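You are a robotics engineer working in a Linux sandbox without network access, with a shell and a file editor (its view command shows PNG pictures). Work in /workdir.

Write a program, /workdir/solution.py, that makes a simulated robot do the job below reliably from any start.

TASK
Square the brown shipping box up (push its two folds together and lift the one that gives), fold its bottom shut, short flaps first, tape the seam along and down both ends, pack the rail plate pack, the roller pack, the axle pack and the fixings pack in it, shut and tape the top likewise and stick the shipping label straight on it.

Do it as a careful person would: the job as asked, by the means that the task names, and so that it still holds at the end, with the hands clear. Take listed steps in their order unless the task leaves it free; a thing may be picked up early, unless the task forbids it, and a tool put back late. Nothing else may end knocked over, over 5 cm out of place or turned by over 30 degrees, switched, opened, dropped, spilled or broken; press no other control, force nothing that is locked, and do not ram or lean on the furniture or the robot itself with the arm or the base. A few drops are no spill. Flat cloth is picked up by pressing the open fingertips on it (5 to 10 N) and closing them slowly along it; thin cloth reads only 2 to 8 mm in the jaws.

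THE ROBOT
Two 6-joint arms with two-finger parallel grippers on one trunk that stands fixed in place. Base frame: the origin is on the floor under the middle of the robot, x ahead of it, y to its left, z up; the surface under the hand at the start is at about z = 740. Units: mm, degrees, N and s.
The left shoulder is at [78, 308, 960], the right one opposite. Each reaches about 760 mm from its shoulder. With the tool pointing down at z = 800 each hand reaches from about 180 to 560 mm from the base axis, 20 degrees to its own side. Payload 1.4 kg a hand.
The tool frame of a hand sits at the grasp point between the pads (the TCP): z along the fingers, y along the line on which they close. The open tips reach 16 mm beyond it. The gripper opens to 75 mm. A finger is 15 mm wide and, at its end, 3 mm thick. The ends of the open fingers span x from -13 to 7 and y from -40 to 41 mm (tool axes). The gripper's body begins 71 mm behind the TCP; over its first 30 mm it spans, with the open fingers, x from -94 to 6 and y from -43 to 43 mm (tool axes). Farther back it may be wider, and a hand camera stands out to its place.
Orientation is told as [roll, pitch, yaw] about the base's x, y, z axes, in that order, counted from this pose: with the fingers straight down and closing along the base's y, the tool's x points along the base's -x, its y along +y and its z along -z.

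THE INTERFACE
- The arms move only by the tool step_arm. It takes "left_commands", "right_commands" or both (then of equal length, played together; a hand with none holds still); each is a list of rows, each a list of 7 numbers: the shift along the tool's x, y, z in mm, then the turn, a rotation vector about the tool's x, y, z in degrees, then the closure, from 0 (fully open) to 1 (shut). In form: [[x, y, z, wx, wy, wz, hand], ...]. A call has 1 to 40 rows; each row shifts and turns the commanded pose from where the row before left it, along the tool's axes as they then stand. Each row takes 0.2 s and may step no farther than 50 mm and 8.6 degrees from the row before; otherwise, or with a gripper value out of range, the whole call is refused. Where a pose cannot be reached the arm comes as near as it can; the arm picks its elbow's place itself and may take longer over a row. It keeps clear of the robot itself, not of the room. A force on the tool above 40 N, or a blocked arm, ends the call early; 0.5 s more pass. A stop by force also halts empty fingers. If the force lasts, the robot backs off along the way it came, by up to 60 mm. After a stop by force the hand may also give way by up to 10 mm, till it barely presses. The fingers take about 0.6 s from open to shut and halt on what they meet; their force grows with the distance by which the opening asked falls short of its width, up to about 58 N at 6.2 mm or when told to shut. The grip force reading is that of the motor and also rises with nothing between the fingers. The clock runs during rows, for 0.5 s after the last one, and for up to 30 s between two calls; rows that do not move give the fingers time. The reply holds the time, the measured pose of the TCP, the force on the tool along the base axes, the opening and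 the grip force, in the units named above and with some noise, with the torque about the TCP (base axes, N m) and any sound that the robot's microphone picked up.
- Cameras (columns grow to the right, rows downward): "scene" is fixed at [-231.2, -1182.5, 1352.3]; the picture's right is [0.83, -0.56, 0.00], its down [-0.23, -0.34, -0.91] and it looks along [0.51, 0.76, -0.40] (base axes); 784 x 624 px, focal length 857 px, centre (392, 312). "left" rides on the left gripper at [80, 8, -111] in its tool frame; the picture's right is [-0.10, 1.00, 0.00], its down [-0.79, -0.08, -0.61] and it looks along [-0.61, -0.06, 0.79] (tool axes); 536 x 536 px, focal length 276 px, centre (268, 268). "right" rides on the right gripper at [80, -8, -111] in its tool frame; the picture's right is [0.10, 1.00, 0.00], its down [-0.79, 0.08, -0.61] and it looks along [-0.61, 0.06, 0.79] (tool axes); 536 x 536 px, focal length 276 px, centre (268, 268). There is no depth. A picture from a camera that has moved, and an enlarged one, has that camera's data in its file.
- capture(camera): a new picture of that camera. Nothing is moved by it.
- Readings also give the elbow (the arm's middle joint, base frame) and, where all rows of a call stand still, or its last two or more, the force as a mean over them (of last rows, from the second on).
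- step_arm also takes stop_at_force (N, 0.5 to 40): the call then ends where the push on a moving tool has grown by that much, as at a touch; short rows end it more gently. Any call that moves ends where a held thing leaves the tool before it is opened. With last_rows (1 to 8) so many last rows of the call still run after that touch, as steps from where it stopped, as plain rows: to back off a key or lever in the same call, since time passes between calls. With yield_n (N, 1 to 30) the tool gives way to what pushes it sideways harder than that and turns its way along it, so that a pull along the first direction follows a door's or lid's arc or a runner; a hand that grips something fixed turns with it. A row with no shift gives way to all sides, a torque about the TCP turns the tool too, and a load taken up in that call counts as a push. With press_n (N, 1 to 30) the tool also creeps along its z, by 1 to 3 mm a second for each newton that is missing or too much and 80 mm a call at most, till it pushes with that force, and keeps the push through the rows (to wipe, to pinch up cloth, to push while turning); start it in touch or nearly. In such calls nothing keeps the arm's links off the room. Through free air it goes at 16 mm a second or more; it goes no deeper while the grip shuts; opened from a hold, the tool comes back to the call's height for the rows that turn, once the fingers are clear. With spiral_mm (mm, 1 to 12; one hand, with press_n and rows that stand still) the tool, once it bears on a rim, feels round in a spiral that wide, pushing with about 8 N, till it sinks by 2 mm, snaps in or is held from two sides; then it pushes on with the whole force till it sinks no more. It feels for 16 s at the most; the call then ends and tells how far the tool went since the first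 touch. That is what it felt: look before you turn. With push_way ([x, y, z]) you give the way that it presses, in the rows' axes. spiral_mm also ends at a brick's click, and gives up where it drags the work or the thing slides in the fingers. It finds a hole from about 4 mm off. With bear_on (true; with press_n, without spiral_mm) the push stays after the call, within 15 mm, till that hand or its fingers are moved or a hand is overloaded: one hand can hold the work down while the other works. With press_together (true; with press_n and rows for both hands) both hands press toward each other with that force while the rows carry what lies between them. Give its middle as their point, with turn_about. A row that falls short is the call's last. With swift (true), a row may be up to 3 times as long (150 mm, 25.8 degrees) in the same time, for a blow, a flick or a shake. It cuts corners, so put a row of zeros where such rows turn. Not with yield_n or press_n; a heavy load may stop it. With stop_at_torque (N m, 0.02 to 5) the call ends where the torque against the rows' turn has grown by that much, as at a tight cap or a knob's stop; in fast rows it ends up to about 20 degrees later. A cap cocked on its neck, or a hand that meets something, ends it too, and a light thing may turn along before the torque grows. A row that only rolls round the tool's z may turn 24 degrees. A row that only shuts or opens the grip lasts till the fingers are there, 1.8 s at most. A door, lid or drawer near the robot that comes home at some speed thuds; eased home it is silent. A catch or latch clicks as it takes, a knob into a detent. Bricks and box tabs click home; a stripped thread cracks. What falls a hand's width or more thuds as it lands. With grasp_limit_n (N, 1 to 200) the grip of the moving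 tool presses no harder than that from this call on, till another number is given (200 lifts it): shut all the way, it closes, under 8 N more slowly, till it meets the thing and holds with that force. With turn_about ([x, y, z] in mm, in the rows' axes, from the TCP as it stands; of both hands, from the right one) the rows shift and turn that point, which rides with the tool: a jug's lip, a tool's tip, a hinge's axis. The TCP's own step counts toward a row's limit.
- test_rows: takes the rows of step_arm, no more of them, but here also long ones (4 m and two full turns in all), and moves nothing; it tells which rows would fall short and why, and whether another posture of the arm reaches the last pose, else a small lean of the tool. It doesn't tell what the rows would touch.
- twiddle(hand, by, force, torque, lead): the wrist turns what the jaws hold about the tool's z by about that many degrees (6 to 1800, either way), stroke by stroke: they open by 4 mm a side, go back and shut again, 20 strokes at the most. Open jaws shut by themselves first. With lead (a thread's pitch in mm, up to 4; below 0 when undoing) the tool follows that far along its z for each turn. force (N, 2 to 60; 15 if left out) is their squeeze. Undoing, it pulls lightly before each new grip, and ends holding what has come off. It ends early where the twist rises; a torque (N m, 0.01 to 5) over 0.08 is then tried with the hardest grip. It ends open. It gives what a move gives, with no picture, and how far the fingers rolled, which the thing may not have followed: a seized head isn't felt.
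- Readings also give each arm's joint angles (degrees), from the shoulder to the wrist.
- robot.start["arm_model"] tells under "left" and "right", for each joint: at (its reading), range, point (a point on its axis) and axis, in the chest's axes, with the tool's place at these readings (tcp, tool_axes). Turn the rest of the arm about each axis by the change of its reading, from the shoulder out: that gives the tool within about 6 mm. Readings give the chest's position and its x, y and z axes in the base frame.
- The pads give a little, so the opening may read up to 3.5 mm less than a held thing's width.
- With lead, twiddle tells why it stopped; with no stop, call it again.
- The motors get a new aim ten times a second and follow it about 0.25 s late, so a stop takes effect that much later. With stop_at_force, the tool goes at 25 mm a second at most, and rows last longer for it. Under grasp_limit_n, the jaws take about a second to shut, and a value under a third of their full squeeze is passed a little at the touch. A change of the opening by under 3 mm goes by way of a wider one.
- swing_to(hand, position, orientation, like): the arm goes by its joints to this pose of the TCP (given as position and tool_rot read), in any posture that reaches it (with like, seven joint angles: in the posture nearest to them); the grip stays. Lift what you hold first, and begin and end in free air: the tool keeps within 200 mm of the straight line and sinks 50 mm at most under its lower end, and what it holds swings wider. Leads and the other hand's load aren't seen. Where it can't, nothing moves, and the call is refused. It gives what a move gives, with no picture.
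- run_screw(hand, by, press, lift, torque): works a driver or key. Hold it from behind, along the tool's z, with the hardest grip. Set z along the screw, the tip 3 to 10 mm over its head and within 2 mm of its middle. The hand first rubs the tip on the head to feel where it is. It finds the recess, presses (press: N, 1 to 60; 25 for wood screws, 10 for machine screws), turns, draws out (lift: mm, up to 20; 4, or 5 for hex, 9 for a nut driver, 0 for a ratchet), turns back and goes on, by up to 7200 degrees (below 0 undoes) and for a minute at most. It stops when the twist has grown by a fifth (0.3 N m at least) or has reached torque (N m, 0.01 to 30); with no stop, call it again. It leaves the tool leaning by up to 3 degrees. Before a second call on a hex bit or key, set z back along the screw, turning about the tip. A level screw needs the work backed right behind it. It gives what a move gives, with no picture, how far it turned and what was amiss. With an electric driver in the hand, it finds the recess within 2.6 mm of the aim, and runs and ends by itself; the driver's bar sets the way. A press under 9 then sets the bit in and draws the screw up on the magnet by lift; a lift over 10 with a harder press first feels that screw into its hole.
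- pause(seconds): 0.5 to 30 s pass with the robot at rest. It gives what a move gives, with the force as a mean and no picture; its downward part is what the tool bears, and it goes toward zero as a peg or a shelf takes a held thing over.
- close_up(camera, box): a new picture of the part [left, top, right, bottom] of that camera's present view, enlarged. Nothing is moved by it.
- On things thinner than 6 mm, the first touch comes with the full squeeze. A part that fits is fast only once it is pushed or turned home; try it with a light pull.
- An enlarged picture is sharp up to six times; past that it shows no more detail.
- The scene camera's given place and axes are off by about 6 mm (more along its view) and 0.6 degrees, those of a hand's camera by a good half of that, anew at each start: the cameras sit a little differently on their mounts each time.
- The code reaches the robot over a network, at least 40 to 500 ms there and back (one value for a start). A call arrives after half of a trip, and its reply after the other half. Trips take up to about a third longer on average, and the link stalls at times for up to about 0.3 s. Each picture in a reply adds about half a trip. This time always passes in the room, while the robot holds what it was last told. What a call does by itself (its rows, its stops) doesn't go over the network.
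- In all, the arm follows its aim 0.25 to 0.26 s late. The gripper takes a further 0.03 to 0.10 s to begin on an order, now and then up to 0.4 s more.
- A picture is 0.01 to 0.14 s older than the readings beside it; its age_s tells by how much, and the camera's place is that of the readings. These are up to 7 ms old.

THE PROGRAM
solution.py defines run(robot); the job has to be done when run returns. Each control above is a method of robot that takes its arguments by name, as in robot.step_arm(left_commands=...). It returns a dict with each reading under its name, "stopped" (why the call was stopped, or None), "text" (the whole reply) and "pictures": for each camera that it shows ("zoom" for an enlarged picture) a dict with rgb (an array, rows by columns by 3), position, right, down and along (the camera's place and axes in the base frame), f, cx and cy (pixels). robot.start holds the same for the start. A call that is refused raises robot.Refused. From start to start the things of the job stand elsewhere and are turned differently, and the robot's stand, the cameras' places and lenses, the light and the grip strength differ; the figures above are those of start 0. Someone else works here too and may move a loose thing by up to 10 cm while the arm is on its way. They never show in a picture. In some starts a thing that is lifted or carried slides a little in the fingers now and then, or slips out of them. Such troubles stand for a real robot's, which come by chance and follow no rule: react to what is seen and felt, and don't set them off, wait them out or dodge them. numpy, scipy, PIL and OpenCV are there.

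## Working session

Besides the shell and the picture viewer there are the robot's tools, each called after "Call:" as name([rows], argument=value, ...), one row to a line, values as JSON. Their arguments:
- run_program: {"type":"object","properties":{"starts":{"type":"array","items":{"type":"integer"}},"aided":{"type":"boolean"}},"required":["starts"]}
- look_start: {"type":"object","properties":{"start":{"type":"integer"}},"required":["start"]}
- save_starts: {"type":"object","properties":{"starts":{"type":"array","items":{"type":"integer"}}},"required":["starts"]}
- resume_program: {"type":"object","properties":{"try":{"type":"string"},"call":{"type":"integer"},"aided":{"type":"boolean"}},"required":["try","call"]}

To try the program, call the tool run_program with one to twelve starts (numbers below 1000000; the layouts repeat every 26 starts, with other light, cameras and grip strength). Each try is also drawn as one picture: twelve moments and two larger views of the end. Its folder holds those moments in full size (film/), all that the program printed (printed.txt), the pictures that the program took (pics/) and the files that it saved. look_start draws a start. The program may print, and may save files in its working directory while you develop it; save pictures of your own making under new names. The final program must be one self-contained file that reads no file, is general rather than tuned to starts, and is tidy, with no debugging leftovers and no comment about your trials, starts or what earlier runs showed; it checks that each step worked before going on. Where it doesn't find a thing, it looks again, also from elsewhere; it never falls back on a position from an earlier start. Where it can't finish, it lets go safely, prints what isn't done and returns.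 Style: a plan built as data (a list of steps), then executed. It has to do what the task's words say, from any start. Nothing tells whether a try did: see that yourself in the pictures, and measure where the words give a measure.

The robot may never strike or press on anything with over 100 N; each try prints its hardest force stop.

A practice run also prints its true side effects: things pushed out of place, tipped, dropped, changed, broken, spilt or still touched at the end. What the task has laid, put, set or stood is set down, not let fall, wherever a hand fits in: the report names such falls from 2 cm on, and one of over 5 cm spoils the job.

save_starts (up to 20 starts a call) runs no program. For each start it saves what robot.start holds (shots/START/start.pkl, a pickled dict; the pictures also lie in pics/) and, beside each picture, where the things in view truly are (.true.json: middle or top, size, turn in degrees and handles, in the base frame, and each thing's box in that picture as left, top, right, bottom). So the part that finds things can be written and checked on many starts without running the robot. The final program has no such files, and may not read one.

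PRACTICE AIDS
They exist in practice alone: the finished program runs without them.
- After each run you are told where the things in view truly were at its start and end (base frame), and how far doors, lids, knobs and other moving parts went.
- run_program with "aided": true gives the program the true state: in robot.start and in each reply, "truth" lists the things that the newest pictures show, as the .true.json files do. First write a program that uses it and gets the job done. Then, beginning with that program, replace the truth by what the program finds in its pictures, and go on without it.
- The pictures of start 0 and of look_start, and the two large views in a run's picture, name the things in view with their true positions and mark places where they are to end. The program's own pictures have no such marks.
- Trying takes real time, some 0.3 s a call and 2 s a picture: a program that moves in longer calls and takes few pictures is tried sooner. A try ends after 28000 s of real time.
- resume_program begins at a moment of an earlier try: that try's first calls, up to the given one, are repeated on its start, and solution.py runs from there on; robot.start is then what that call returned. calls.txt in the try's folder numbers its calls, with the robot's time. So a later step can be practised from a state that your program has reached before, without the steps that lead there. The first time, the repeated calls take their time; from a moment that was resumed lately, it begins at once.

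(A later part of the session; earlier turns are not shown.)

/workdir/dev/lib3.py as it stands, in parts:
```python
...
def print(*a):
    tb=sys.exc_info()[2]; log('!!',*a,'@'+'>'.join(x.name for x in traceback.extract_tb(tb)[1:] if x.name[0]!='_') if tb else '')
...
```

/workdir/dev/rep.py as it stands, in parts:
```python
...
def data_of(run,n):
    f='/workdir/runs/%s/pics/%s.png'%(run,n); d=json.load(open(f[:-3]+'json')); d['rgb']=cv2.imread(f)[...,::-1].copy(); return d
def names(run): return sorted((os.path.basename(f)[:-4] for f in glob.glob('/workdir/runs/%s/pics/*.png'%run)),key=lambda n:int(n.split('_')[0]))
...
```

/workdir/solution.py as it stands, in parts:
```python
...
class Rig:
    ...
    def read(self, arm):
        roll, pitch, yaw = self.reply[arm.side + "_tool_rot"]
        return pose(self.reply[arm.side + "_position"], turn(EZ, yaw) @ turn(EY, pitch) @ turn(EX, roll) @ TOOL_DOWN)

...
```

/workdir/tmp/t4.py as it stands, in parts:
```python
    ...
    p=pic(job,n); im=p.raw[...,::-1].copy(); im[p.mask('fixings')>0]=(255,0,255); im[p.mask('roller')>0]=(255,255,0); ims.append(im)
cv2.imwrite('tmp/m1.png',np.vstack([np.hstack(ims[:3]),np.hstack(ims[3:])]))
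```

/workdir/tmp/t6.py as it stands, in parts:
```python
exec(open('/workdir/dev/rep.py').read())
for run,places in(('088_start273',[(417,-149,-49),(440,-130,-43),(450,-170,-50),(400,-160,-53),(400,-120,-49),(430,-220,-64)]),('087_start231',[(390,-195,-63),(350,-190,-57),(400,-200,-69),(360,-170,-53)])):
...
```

Call:
run_program(starts=[299,293,291,294,300])

```text
start 299: the program ran to its end; ended at 997 s after 506 calls; force stops 0; side effects: none; picture: runs/089_start299/film.png
truly, at the start (base frame, mm): rail plate pack middle [492.0, 109.0, 754.0], turned -1.0 degrees; brown shipping box inside top [439.0, -86.0, 828.0], turned -105.0 degrees; roller pack middle [410.0, 210.0, 755.0], turned -82.0 degrees; axle pack middle [549.0, 333.0, 751.0], turned 0.0 degrees; fixings pack middle [445.0, 373.0, 757.0], turned 117.0 degrees; shipping label middle [688.0, 111.0, 815.0], turned -94.0 degrees; brown shipping box front bottom flap middle [391.0, -73.0, 742.0], turned to 0.0 degrees (shut 90.0, open 0.0); brown shipping box left bottom flap middle [404.0, -40.0, 749.0], turned to 0.0 degrees (shut 90.0, open 0.0); brown shipping box back bottom flap middle [347.0, -237.0, 752.0], turned to 0.0 degrees (shut 90.0, open 0.0); brown shipping box right bottom flap middle [341.0, -272.0, 745.0], turned to -0.0 degrees (shut 90.0, open 0.0); brown shipping box left wall middle [491.0, -64.0, 749.0], turned to 2.0 degrees (shut 90.0, open 0.0); brown shipping box back wall middle [437.0, -262.0, 752.0], turned to 178.0 degrees (shut 90.0, open 0.0); brown shipping box right wall middle [428.0, -296.0, 745.0], turned to 2.0 degrees (shut 90.0, open 0.0); brown shipping box left top flap middle [578.0, -88.0, 749.0], turned to 0.0 degrees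 (shut 90.0, open 0.0); brown shipping box front top flap middle [572.0, -122.0, 742.0], turned to 0.0 degrees (shut 90.0, open 0.0); brown shipping box back top flap middle [528.0, -286.0, 752.0], turned to 0.0 degrees (shut 90.0, open 0.0)
truly, at the end (base frame, mm): brown shipping box middle [462.0, -118.0, 792.0], turned -55.0 degrees; shipping label middle [354.0, -194.0, 845.0], turned -145.0 degrees; brown shipping box right top flap middle [437.0, -235.0, 839.0], turned to 89.9 degrees (shut 90.0, open 0.0); brown shipping box back top flap middle [358.0, -198.0, 843.0], turned to 90.2 degrees (shut 90.0, open 0.0); brown shipping box back wall middle [323.0, -223.0, 792.0], turned to 91.7 degrees (shut 90.0, open 0.0); brown shipping box right wall middle [463.0, -270.0, 792.0], turned to 88.3 degrees (shut 90.0, open 0.0); brown shipping box front top flap middle [427.0, -143.0, 843.0], turned to 90.2 degrees (shut 90.0, open 0.0); brown shipping box left top flap middle [348.0, -106.0, 836.0], turned to 94.1 degrees (shut 90.0, open 0.0); brown shipping box left wall middle [322.0, -71.0, 792.0], turned to 88.3 degrees (shut 90.0, open 0.0)
truly, parts that move: brown shipping box front bottom flap turns from 90 (shut) to 0 (open) degrees: 0 at the start, 0 to 90.4 on the way, 90 at the end; brown shipping box left bottom flap turns from 90 (shut) to 0 (open) degrees: 0 at the start, 0 to 154.8 on the way, 89.7 at the end; brown shipping box back bottom flap turns from 90 (shut) to 0 (open) degrees: 0 at the start, 0 to 90.4 on the way, 90 at the end; brown shipping box right bottom flap turns from 90 (shut) to 0 (open) degrees: -0 at the start, -0 to 150.8 on the way, 89.7 at the end; brown shipping box left wall turns from 90 (shut) to 0 (open) degrees: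 2 at the start, 2 to 134.3 on the way, 88.3 at the end; brown shipping box back wall turns from 90 (shut) to 0 (open) degrees: 178 at the start, 45.7 to 178 on the way, 91.7 at the end; brown shipping box right wall turns from 90 (shut) to 0 (open) degrees: 2 at the start, 2 to 134.3 on the way, 88.3 at the end; brown shipping box left top flap turns from 90 (shut) to 0 (open) degrees: 0 at the start, 0 to 154.7 on the way, 94.1 at the end
The box is packed, taped and labelled.

start 293: the program ran to its end; ended at 1142 s after 553 calls; force stops 0; side effects: none; picture: runs/089_start293/film.png
truly, at the start (base frame, mm): rail plate pack middle [393.0, 31.0, 754.0], turned 88.0 degrees; brown shipping box inside top [322.0, -236.0, 828.0], turned -69.0 degrees; roller pack middle [429.0, 211.0, 755.0], turned -3.0 degrees; axle pack middle [494.0, -21.0, 751.0], turned 89.0 degrees; fixings pack middle [303.0, 26.0, 757.0], turned 63.0 degrees; shipping label middle [566.0, 98.0, 815.0], turned -91.0 degrees; brown shipping box left wall middle [352.0, -187.0, 749.0], turned to 2.0 degrees (shut 90.0, open 0.0); brown shipping box left bottom flap middle [268.0, -219.0, 749.0], turned to 0.0 degrees (shut 90.0, open 0.0); brown shipping box front bottom flap middle [276.0, -253.0, 742.0], turned to 0.0 degrees (shut 90.0, open 0.0); brown shipping box left top flap middle [436.0, -156.0, 749.0], turned to 0.0 degrees (shut 90.0, open 0.0); brown shipping box front top flap middle [452.0, -187.0, 742.0], turned to 0.0 degrees (shut 90.0, open 0.0); brown shipping box back wall middle [424.0, -379.0, 752.0], turned to 178.0 degrees (shut 90.0, open 0.0); brown shipping box back bottom flap middle [336.0, -412.0, 752.0], turned to 0.0 degrees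 (shut 90.0, open 0.0); brown shipping box back top flap middle [512.0, -346.0, 752.0], turned to 0.0 degrees (shut 90.0, open 0.0); brown shipping box right wall middle [436.0, -412.0, 745.0], turned to 2.0 degrees (shut 90.0, open 0.0); brown shipping box right bottom flap middle [352.0, -444.0, 745.0], turned to -0.0 degrees (shut 90.0, open 0.0)
truly, at the end (base frame, mm): brown shipping box middle [460.0, -106.0, 792.0], turned -55.0 degrees; shipping label middle [345.0, -177.0, 845.0], turned -145.0 degrees; brown shipping box right top flap middle [435.0, -223.0, 839.0], turned to 90.0 degrees (shut 90.0, open 0.0); brown shipping box back top flap middle [356.0, -185.0, 843.0], turned to 90.2 degrees (shut 90.0, open 0.0); brown shipping box back wall middle [321.0, -210.0, 792.0], turned to 91.7 degrees (shut 90.0, open 0.0); brown shipping box right wall middle [460.0, -257.0, 792.0], turned to 88.3 degrees (shut 90.0, open 0.0); red tape gun middle [418.0, -625.0, 769.0], turned 33.0 degrees; brown shipping box front top flap middle [425.0, -131.0, 843.0], turned to 90.2 degrees (shut 90.0, open 0.0); label feeder middle [592.0, 98.0, 777.0], turned -90.0 degrees; brown shipping box left top flap middle [346.0, -93.0, 836.0], turned to 94.5 degrees (shut 90.0, open 0.0); brown shipping box left wall middle [320.0, -58.0, 792.0], turned to 88.3 degrees (shut 90.0, open 0.0)
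truly, parts that move: brown shipping box left wall turns from 90 (shut) to 0 (open) degrees: 2 at the start, 2 to 133.6 on the way, 88.3 at the end; brown shipping box left bottom flap turns from 90 (shut) to 0 (open) degrees: 0 at the start, 0 to 154 on the way, 89.7 at the end; brown shipping box front bottom flap turns from 90 (shut) to 0 (open) degrees: 0 at the start, 0 to 90.4 on the way, 90 at the end; brown shipping box left top flap turns from 90 (shut) to 0 (open) degrees: 0 at the start, 0 to 155.3 on the way, 94.5 at the end; brown shipping box front top flap turns from 90 (shut) to 0 (open) degrees: 0 at the start, -4.8 to 90.4 on the way, 90.2 at the end; brown shipping box back wall turns from 90 (shut) to 0 (open) degrees: 178 at the start, 46.4 to 178 on the way, 91.7 at the end; brown shipping box back bottom flap turns from 90 (shut) to 0 (open) degrees: 0 at the start, 0 to 90.4 on the way, 90 at the end; brown shipping box back top flap turns from 90 (shut) to 0 (open) degrees: 0 at the start, 0 to 90.3 on the way, 90.2 at the end
Trouble: stopped in row 12 (right hand): the arm was blocked (hand on something outside); the commanded pose is now the measured one
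The box is packed, taped and labelled.

start 291: the program ran to its end; ended at 1222 s after 584 calls; force stops 0; side effects: none; picture: runs/089_start291/film.png
truly, at the start (base frame, mm): rail plate pack middle [358.0, -52.0, 754.0], turned 3.0 degrees; brown shipping box inside top [381.0, -218.0, 828.0], turned -90.0 degrees; roller pack middle [463.0, 91.0, 755.0], turned 62.0 degrees; axle pack middle [310.0, 47.0, 751.0], turned 154.0 degrees; fixings pack middle [288.0, 204.0, 757.0], turned 114.0 degrees; shipping label middle [554.0, 93.0, 815.0], turned -93.0 degrees; brown shipping box left bottom flap middle [336.0, -183.0, 749.0], turned to 0.0 degrees (shut 90.0, open 0.0); brown shipping box front bottom flap middle [332.0, -218.0, 742.0], turned to 0.0 degrees (shut 90.0, open 0.0); brown shipping box left wall middle [426.0, -183.0, 749.0], turned to 2.0 degrees (shut 90.0, open 0.0); brown shipping box back bottom flap middle [331.0, -388.0, 752.0], turned to 0.0 degrees (shut 90.0, open 0.0); brown shipping box left top flap middle [516.0, -184.0, 749.0], turned to 0.0 degrees (shut 90.0, open 0.0); brown shipping box front top flap middle [519.0, -219.0, 742.0], turned to 0.0 degrees (shut 90.0, open 0.0); brown shipping box back wall middle [424.0, -388.0, 752.0], turned to 178.0 degrees (shut 90.0, open 0.0); brown shipping box right bottom flap middle [334.0, -423.0, 745.0], turned to -0.0 degrees (shut 90.0, open 0.0); brown shipping box right wall middle [424.0, -424.0, 745.0], turned to 2.0 degrees (shut 90.0, open 0.0); brown shipping box back top flap middle [518.0, -389.0, 752.0], turned to 0.0 degrees (shut 90.0, open 0.0)
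truly, at the end (base frame, mm): brown shipping box middle [464.0, -105.0, 792.0], turned -56.0 degrees; shipping label middle [352.0, -176.0, 845.0], turned -146.0 degrees; brown shipping box right top flap middle [437.0, -222.0, 839.0], turned to 89.9 degrees (shut 90.0, open 0.0); brown shipping box back top flap middle [359.0, -183.0, 843.0], turned to 90.2 degrees (shut 90.0, open 0.0); brown shipping box right wall middle [462.0, -257.0, 792.0], turned to 88.3 degrees (shut 90.0, open 0.0); brown shipping box back wall middle [323.0, -207.0, 792.0], turned to 91.7 degrees (shut 90.0, open 0.0); brown shipping box front top flap middle [428.0, -129.0, 843.0], turned to 90.2 degrees (shut 90.0, open 0.0); brown shipping box left top flap middle [350.0, -91.0, 838.0], turned to 92.1 degrees (shut 90.0, open 0.0); label feeder middle [580.0, 91.0, 777.0], turned -93.0 degrees; brown shipping box back bottom flap middle [359.0, -183.0, 742.0], turned to 90.0 degrees (shut 90.0, open 0.0); red tape gun middle [491.0, -646.0, 769.0], turned 1.0 degrees; brown shipping box left wall middle [324.0, -56.0, 792.0], turned to 88.3 degrees (shut 90.0, open 0.0)
truly, parts that move: brown shipping box left bottom flap turns from 90 (shut) to 0 (open) degrees: 0 at the start, 0 to 153.6 on the way, 89.7 at the end; brown shipping box front bottom flap turns from 90 (shut) to 0 (open) degrees: 0 at the start, 0 to 90.4 on the way, 90 at the end; brown shipping box left wall turns from 90 (shut) to 0 (open) degrees: 2 at the start, 2 to 133.1 on the way, 88.3 at the end; brown shipping box back bottom flap turns from 90 (shut) to 0 (open) degrees: 0 at the start, 0 to 90.4 on the way, 90 at the end; brown shipping box left top flap turns from 90 (shut) to 0 (open) degrees: 0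 at the start, 0 to 151.5 on the way, 92.1 at the end; brown shipping box front top flap turns from 90 (shut) to 0 (open) degrees: 0 at the start, -1.8 to 90.3 on the way, 90.2 at the end; brown shipping box back wall turns from 90 (shut) to 0 (open) degrees: 178 at the start, 46.9 to 178 on the way, 91.7 at the end; brown shipping box right bottom flap turns from 90 (shut) to 0 (open) degrees: -0 at the start, -0 to 153.3 on the way, 89.7 at the end
Trouble: stopped in row 6 (right hand): the held thing left the tool; the commanded pose is now the measured one
The box is packed, taped and labelled.

start 294: the program ran to its end; ended at 1146 s after 563 calls; force stops 0; side effects: none; picture: runs/089_start294/film.png
truly, at the start (base frame, mm): rail plate pack middle [313.0, 127.0, 754.0], turned 159.0 degrees; brown shipping box inside top [360.0, -248.0, 828.0], turned -83.0 degrees; roller pack middle [460.0, 74.0, 755.0], turned -85.0 degrees; axle pack middle [342.0, -18.0, 751.0], turned 143.0 degrees; fixings pack middle [447.0, 243.0, 757.0], turned 100.0 degrees; shipping label middle [559.0, 5.0, 815.0], turned -98.0 degrees; brown shipping box left bottom flap middle [311.0, -218.0, 749.0], turned to 0.0 degrees (shut 90.0, open 0.0); brown shipping box front bottom flap middle [311.0, -254.0, 742.0], turned to 0.0 degrees (shut 90.0, open 0.0); brown shipping box left wall middle [400.0, -208.0, 749.0], turned to 2.0 degrees (shut 90.0, open 0.0); brown shipping box left top flap middle [490.0, -198.0, 749.0], turned to 0.0 degrees (shut 90.0, open 0.0); brown shipping box front top flap middle [498.0, -232.0, 742.0], turned to 0.0 degrees (shut 90.0, open 0.0); brown shipping box back bottom flap middle [330.0, -422.0, 752.0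], turned to 0.0 degrees (shut 90.0, open 0.0); brown shipping box back wall middle [424.0, -412.0, 752.0], turned to 178.0 degrees (shut 90.0, open 0.0); brown shipping box right bottom flap middle [338.0, -457.0, 745.0], turned to -0.0 degrees (shut 90.0, open 0.0); brown shipping box right wall middle [428.0, -447.0, 745.0], turned to 2.0 degrees (shut 90.0, open 0.0); brown shipping box back top flap middle [517.0, -401.0, 752.0], turned to 0.0 degrees (shut 90.0, open 0.0)
truly, at the end (base frame, mm): brown shipping box middle [453.0, -153.0, 792.0], turned -62.0 degrees; shipping label middle [330.0, -210.0, 845.0], turned -152.0 degrees; brown shipping box right top flap middle [414.0, -266.0, 839.0], turned to 90.0 degrees (shut 90.0, open 0.0); brown shipping box back top flap middle [340.0, -219.0, 843.0], turned to 90.0 degrees (shut 90.0, open 0.0); brown shipping box right wall middle [435.0, -304.0, 792.0], turned to 88.3 degrees (shut 90.0, open 0.0); brown shipping box back wall middle [302.0, -239.0, 792.0], turned to 91.7 degrees (shut 90.0, open 0.0); brown shipping box front top flap middle [415.0, -173.0, 843.0], turned to 90.2 degrees (shut 90.0, open 0.0); brown shipping box left top flap middle [342.0, -126.0, 837.0], turned to 92.6 degrees (shut 90.0, open 0.0); brown shipping box back bottom flap middle [340.0, -219.0, 742.0], turned to 90.0 degrees (shut 90.0, open 0.0); red tape gun middle [470.0, -672.0, 769.0], turned -13.0 degrees
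truly, parts that move: brown shipping box left bottom flap turns from 90 (shut) to 0 (open) degrees: 0 at the start, 0 to 153.1 on the way, 89.7 at the end; brown shipping box front bottom flap turns from 90 (shut) to 0 (open) degrees: 0 at the start, -1.5 to 90.4 on the way, 90 at the end; brown shipping box left wall turns from 90 (shut) to 0 (open) degrees: 2 at the start, 2 to 133.3 on the way, 88.3 at the end; brown shipping box left top flap turns from 90 (shut) to 0 (open) degrees: 0 at the start, 0 to 152.3 on the way, 92.6 at the end; brown shipping box front top flap turns from 90 (shut) to 0 (open) degrees: 0 at the start, -4.1 to 90.4 on the way, 90.2 at the end; brown shipping box back bottom flap turns from 90 (shut) to 0 (open) degrees: 0 at the start, -1.5 to 90.4 on the way, 90 at the end; brown shipping box back wall turns from 90 (shut) to 0 (open) degrees: 178 at the start, 46.7 to 178 on the way, 91.7 at the end; brown shipping box right bottom flap turns from 90 (shut) to 0 (open) degrees: -0 at the start, -0 to 151.9 on the way, 89.7 at the end
Trouble: the fixings pack is no longer where it was
The box is packed, taped and labelled.

start 300: the program ran to its end; ended at 1328 s after 607 calls; force stops 1, the hardest at 40 N; side effects: none; picture: runs/089_start300/film.png
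truly, at the start (base frame, mm): rail plate pack middle [437.0, -3.0, 754.0], turned -173.0 degrees; brown shipping box inside top [450.0, -165.0, 828.0], turned -90.0 degrees; roller pack middle [385.0, 73.0, 755.0], turned -167.0 degrees; axle pack middle [592.0, 191.0, 751.0], turned -78.0 degrees; fixings pack middle [385.0, 225.0, 757.0], turned 149.0 degrees; shipping label middle [670.0, 70.0, 815.0], turned -90.0 degrees; brown shipping box left bottom flap middle [405.0, -130.0, 749.0], turned to 0.0 degrees (shut 90.0, open 0.0); brown shipping box front bottom flap middle [401.0, -165.0, 742.0], turned to 0.0 degrees (shut 90.0, open 0.0); brown shipping box left wall middle [495.0, -130.0, 749.0], turned to 2.0 degrees (shut 90.0, open 0.0); brown shipping box back bottom flap middle [401.0, -335.0, 752.0], turned to 0.0 degrees (shut 90.0, open 0.0); brown shipping box right bottom flap middle [405.0, -370.0, 745.0], turned to -0.0 degrees (shut 90.0, open 0.0); brown shipping box back wall middle [495.0, -335.0, 752.0], turned to 178.0 degrees (shut 90.0, open 0.0); brown shipping box left top flap middle [585.0, -130.0, 749.0], turned to 0.0 degrees (shut 90.0, open 0.0); brown shipping box front top flap middle [589.0, -165.0, 742.0], turned to 0.0 degrees (shut 90.0, open 0.0); brown shipping box right wall middle [495.0, -370.0, 745.0], turned to 2.0 degrees (shut 90.0, open 0.0); brown shipping box back top flap middle [589.0, -335.0, 752.0], turned to 0.0 degrees (shut 90.0, open 0.0)
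truly, at the end (base frame, mm): brown shipping box middle [465.0, -110.0, 792.0], turned -54.0 degrees; shipping label middle [355.0, -184.0, 845.0], turned -144.0 degrees; brown shipping box right top flap middle [443.0, -227.0, 839.0], turned to 90.0 degrees (shut 90.0, open 0.0); brown shipping box back top flap middle [363.0, -191.0, 843.0], turned to 90.1 degrees (shut 90.0, open 0.0); brown shipping box back wall middle [329.0, -217.0, 792.0], turned to 91.8 degrees (shut 90.0, open 0.0); brown shipping box right wall middle [469.0, -261.0, 792.0], turned to 88.2 degrees (shut 90.0, open 0.0); brown shipping box front top flap middle [431.0, -135.0, 843.0], turned to 90.2 degrees (shut 90.0, open 0.0); brown shipping box left top flap middle [351.0, -99.0, 837.0], turned to 92.6 degrees (shut 90.0, open 0.0); red tape gun middle [522.0, -588.0, 769.0], turned 12.0 degrees; brown shipping box back bottom flap middle [363.0, -191.0, 742.0], turned to 90.0 degrees (shut 90.0, open 0.0); brown shipping box left wall middle [325.0, -65.0, 792.0], turned to 88.2 degrees (shut 90.0, open 0.0)
truly, parts that move: brown shipping box left bottom flap turns from 90 (shut) to 0 (open) degrees: 0 at the start, 0 to 152.1 on the way, 89.7 at the end; brown shipping box front bottom flap turns from 90 (shut) to 0 (open) degrees: 0 at the start, -1.3 to 90.3 on the way, 90 at the end; brown shipping box left wall turns from 90 (shut) to 0 (open) degrees: 2 at the start, 2 to 134 on the way, 88.2 at the end; brown shipping box back bottom flap turns from 90 (shut) to 0 (open) degrees: 0 at the start, -0.8 to 90.3 on the way, 90 at the end; brown shipping box right bottom flap turns from 90 (shut) to 0 (open) degrees: -0 at the start, -0 to 152.4 on the way, 89.7 at the end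; brown shipping box back wall turns from 90 (shut) to 0 (open) degrees: 178 at the start, 46 to 178 on the way, 91.8 at the end; brown shipping box left top flap turns from 90 (shut) to 0 (open) degrees: 0 at the start, 0 to 152.3 on the way, 92.6 at the end; brown shipping box front top flap turns from 90 (shut) to 0 (open) degrees: 0 at the start, -1.7 to 90.3 on the way, 90.2 at the end
Trouble: the fixings pack is no longer where it was
Trouble: stopped in row 3 (left hand): the force on the tool passed its limit at 40 N (the readings are from after the stop); the commanded pose is now the measured one
Trouble: the fixings pack has turned in the fingers
The box is packed, taped and labelled.
```

```bash
cd /workdir; cmp solution.py runs/089_start299/solution.py && echo same-as-run; grep -nE "open\(|pickle|imwrite|truth|np\.save|np\.load|TODO|debug" solution.py; grep -c "print(" solution.py; sed -n 1,20p solution.py
cat > tmp/t5.py <<'E'
exec(open('/workdir/dev/rep.py').read())
rows=[]
for s in(299,293,291,294,300):
    run='089_start%d'%s; ns=names(run); k=lambda n:int(n.split('_')[0])
    tr=[(a,b) for a,b,c in zip(ns,ns[1:],ns[2:]) if a.endswith('left') and b.endswith('right') and c.endswith('scene') and k(b)-k(a)>=2 and k(c)-k(b)==1]
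    print(s,tr)
    ims=[data_of(run,n)['rgb'][...,::-1] for p in (tr[0],tr[-1]) for n in p]+[cv2.imread(sorted(glob.glob('runs/%s/film/*'%run))[-1])]
    rows.append(cv2.putText(np.hstack([cv2.resize(i,(330,300)) for i in ims]),str(s),(5,290),0,.7,(0,0,255),2))
cv2.imwrite('tmp/m1.png',np.vstack(rows))
E
python3 tmp/t5.py; for s in 293 300; do grep -nE "stop|block" runs/089_start$s/calls.txt | head -3; done
```

```text
same-as-run
3
"""Squares up a flat shipping box, folds and tapes its bottom, packs it, folds and tapes its top and labels it.

The steps are listed in PLAN, at the end of the file.
"""
import itertools
import math
import re

import cv2
import numpy as np
from scipy.linalg import block_diag
from scipy.spatial.transform import Rotation

# ---------------------------------------------------------------- geometry
# Poses are 4 x 4 matrices in the base frame; lengths are mm, angles degrees.

SIDES = ("left", "right")
TABLE = 740.0
EX, EY, EZ = np.eye(3)
TOOL_DOWN = np.diag([-1.0, 1.0, -1.0])
299 [('246_left', '249_right'), ('504_left', '507_right')]
293 [('308_left', '310_right'), ('567_left', '570_right')]
291 [('310_left', '312_right'), ('585_left', '587_right')]
294 [('288_left', '290_right'), ('555_left', '557_right')]
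300 [('281_left', '283_right'), ('609_left', '611_right')]
```

View /workdir/tmp/m1.png

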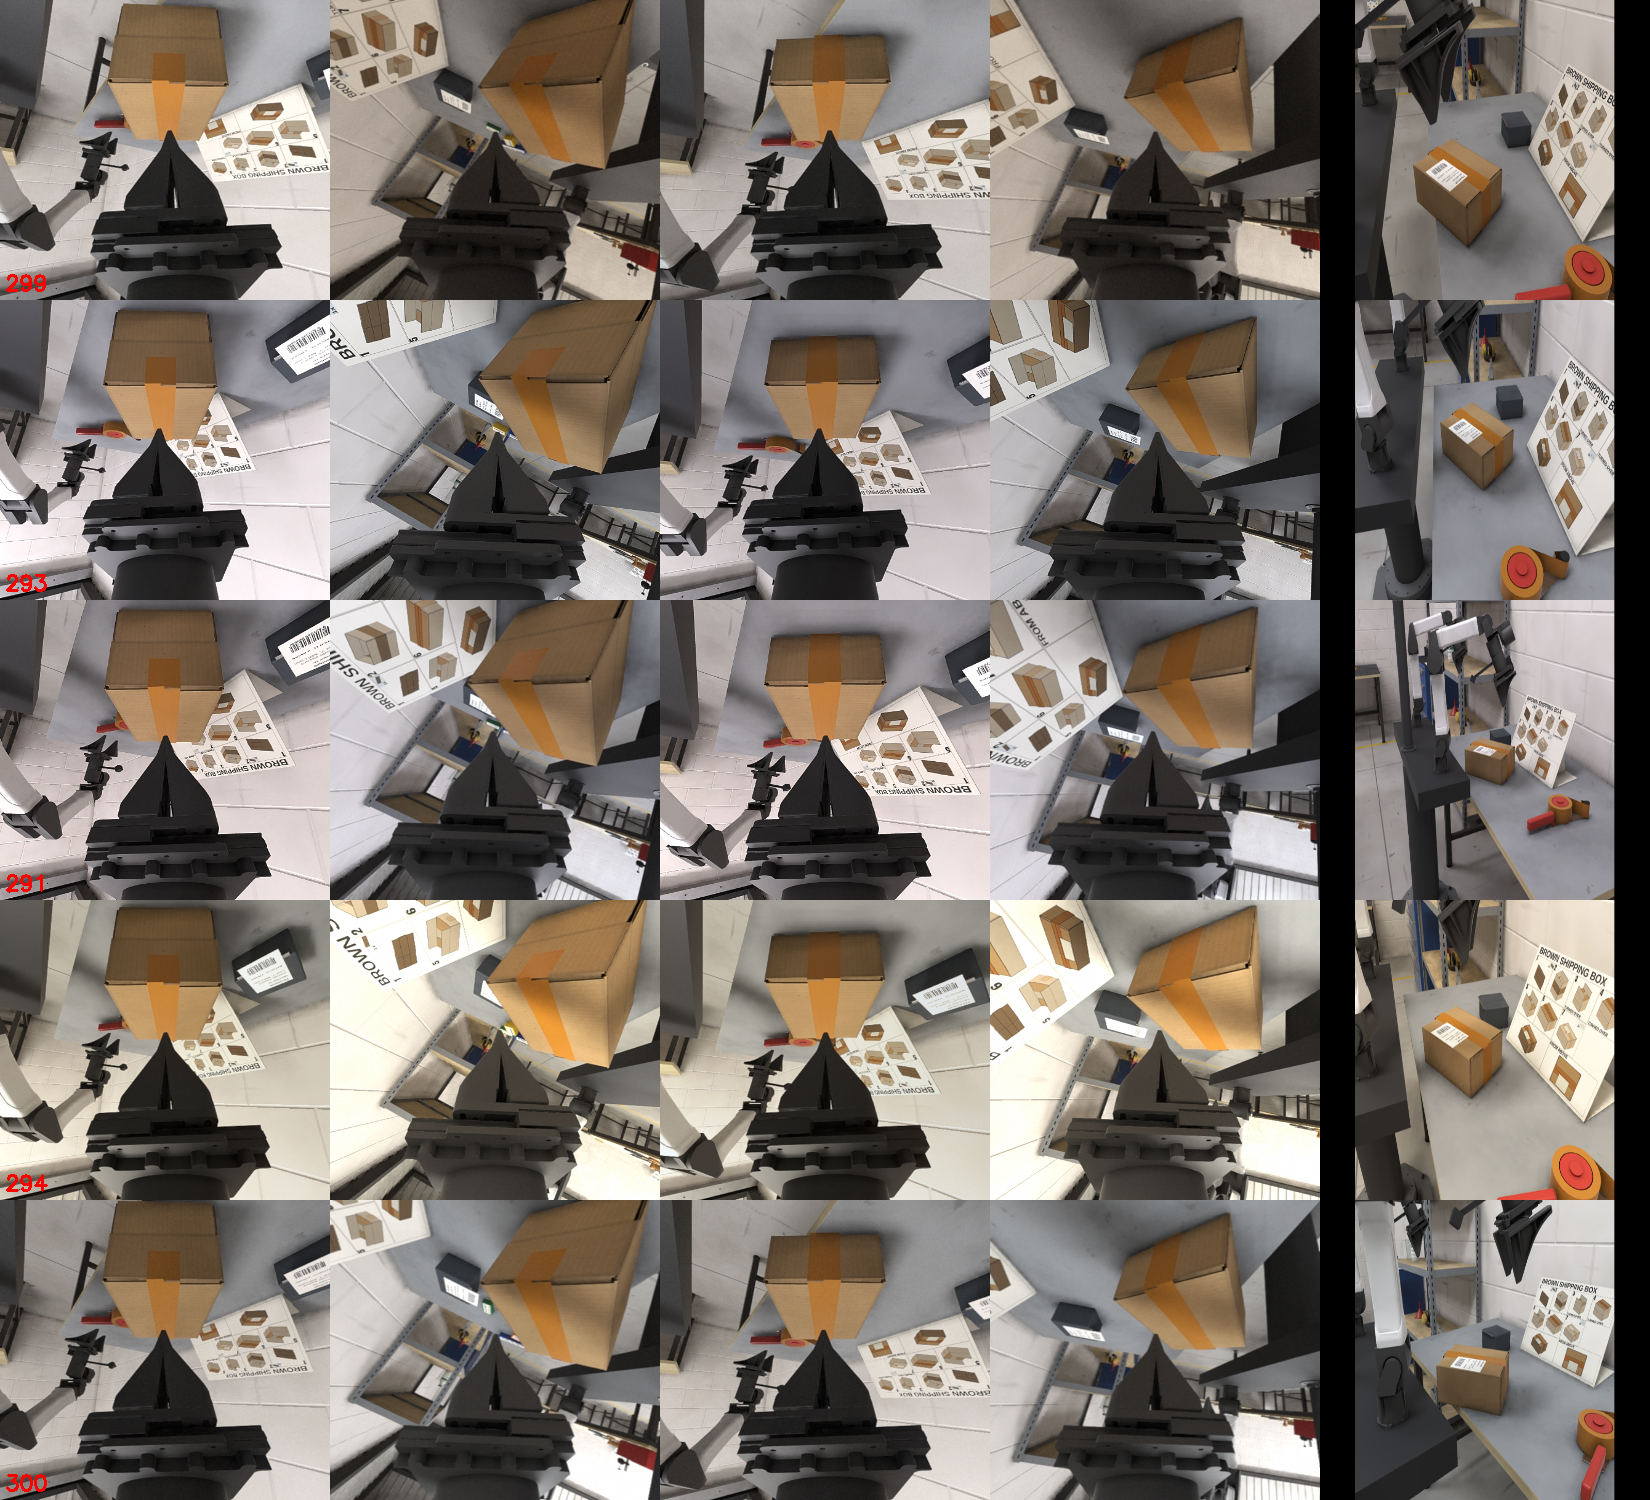

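```bash
cd /workdir; cat > tmp/t5.py <<'E'
exec(open('/workdir/dev/rep.py').read())
rows=[]
for s in(293,300):
    run='089_start%d'%s; ns=names(run); k=lambda n:int(n.split('_')[0])
    for i,(a,b,c) in enumerate(zip(ns,ns[1:],ns[2:])):
        if k(a)>50 and a.endswith('scene') and b.endswith('left') and c.endswith('right') and k(c)-k(a)==2 and k(a)-k(ns[i-1])>5:
            use=[ns[i-2],ns[i-1],a,b,c]; print(s,use)
            rows.append(np.hstack([cv2.putText(cv2.resize(data_of(run,n)['rgb'][...,::-1].copy(),(330,300)),'%d %s'%(s,n),(5,20),0,.6,(0,0,255),2) for n in use]))
cv2.imwrite('tmp/m1.png',np.vstack(rows[:5]))
E
python3 tmp/t5.py
```

```text
293 ['114_left', '115_zoom', '131_scene', '132_left', '133_right']
300 ['425_zoom', '426_zoom', '435_scene', '436_left', '437_right']
300 ['442_zoom', '449_left', '459_scene', '460_left', '461_right']
```

View /workdir/tmp/m1.png

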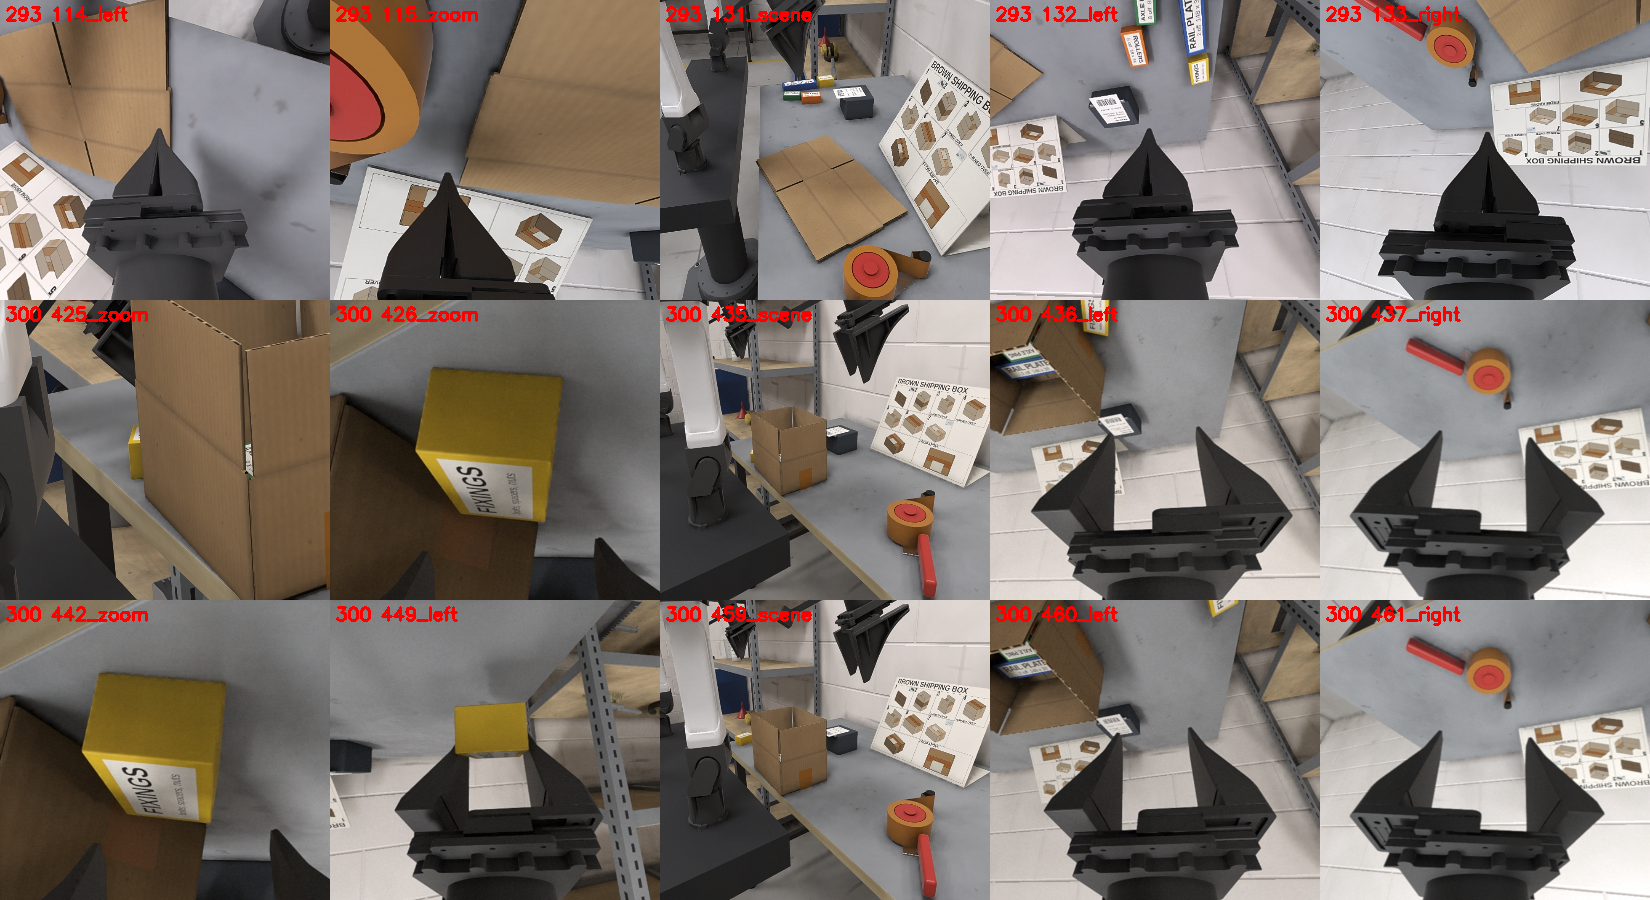

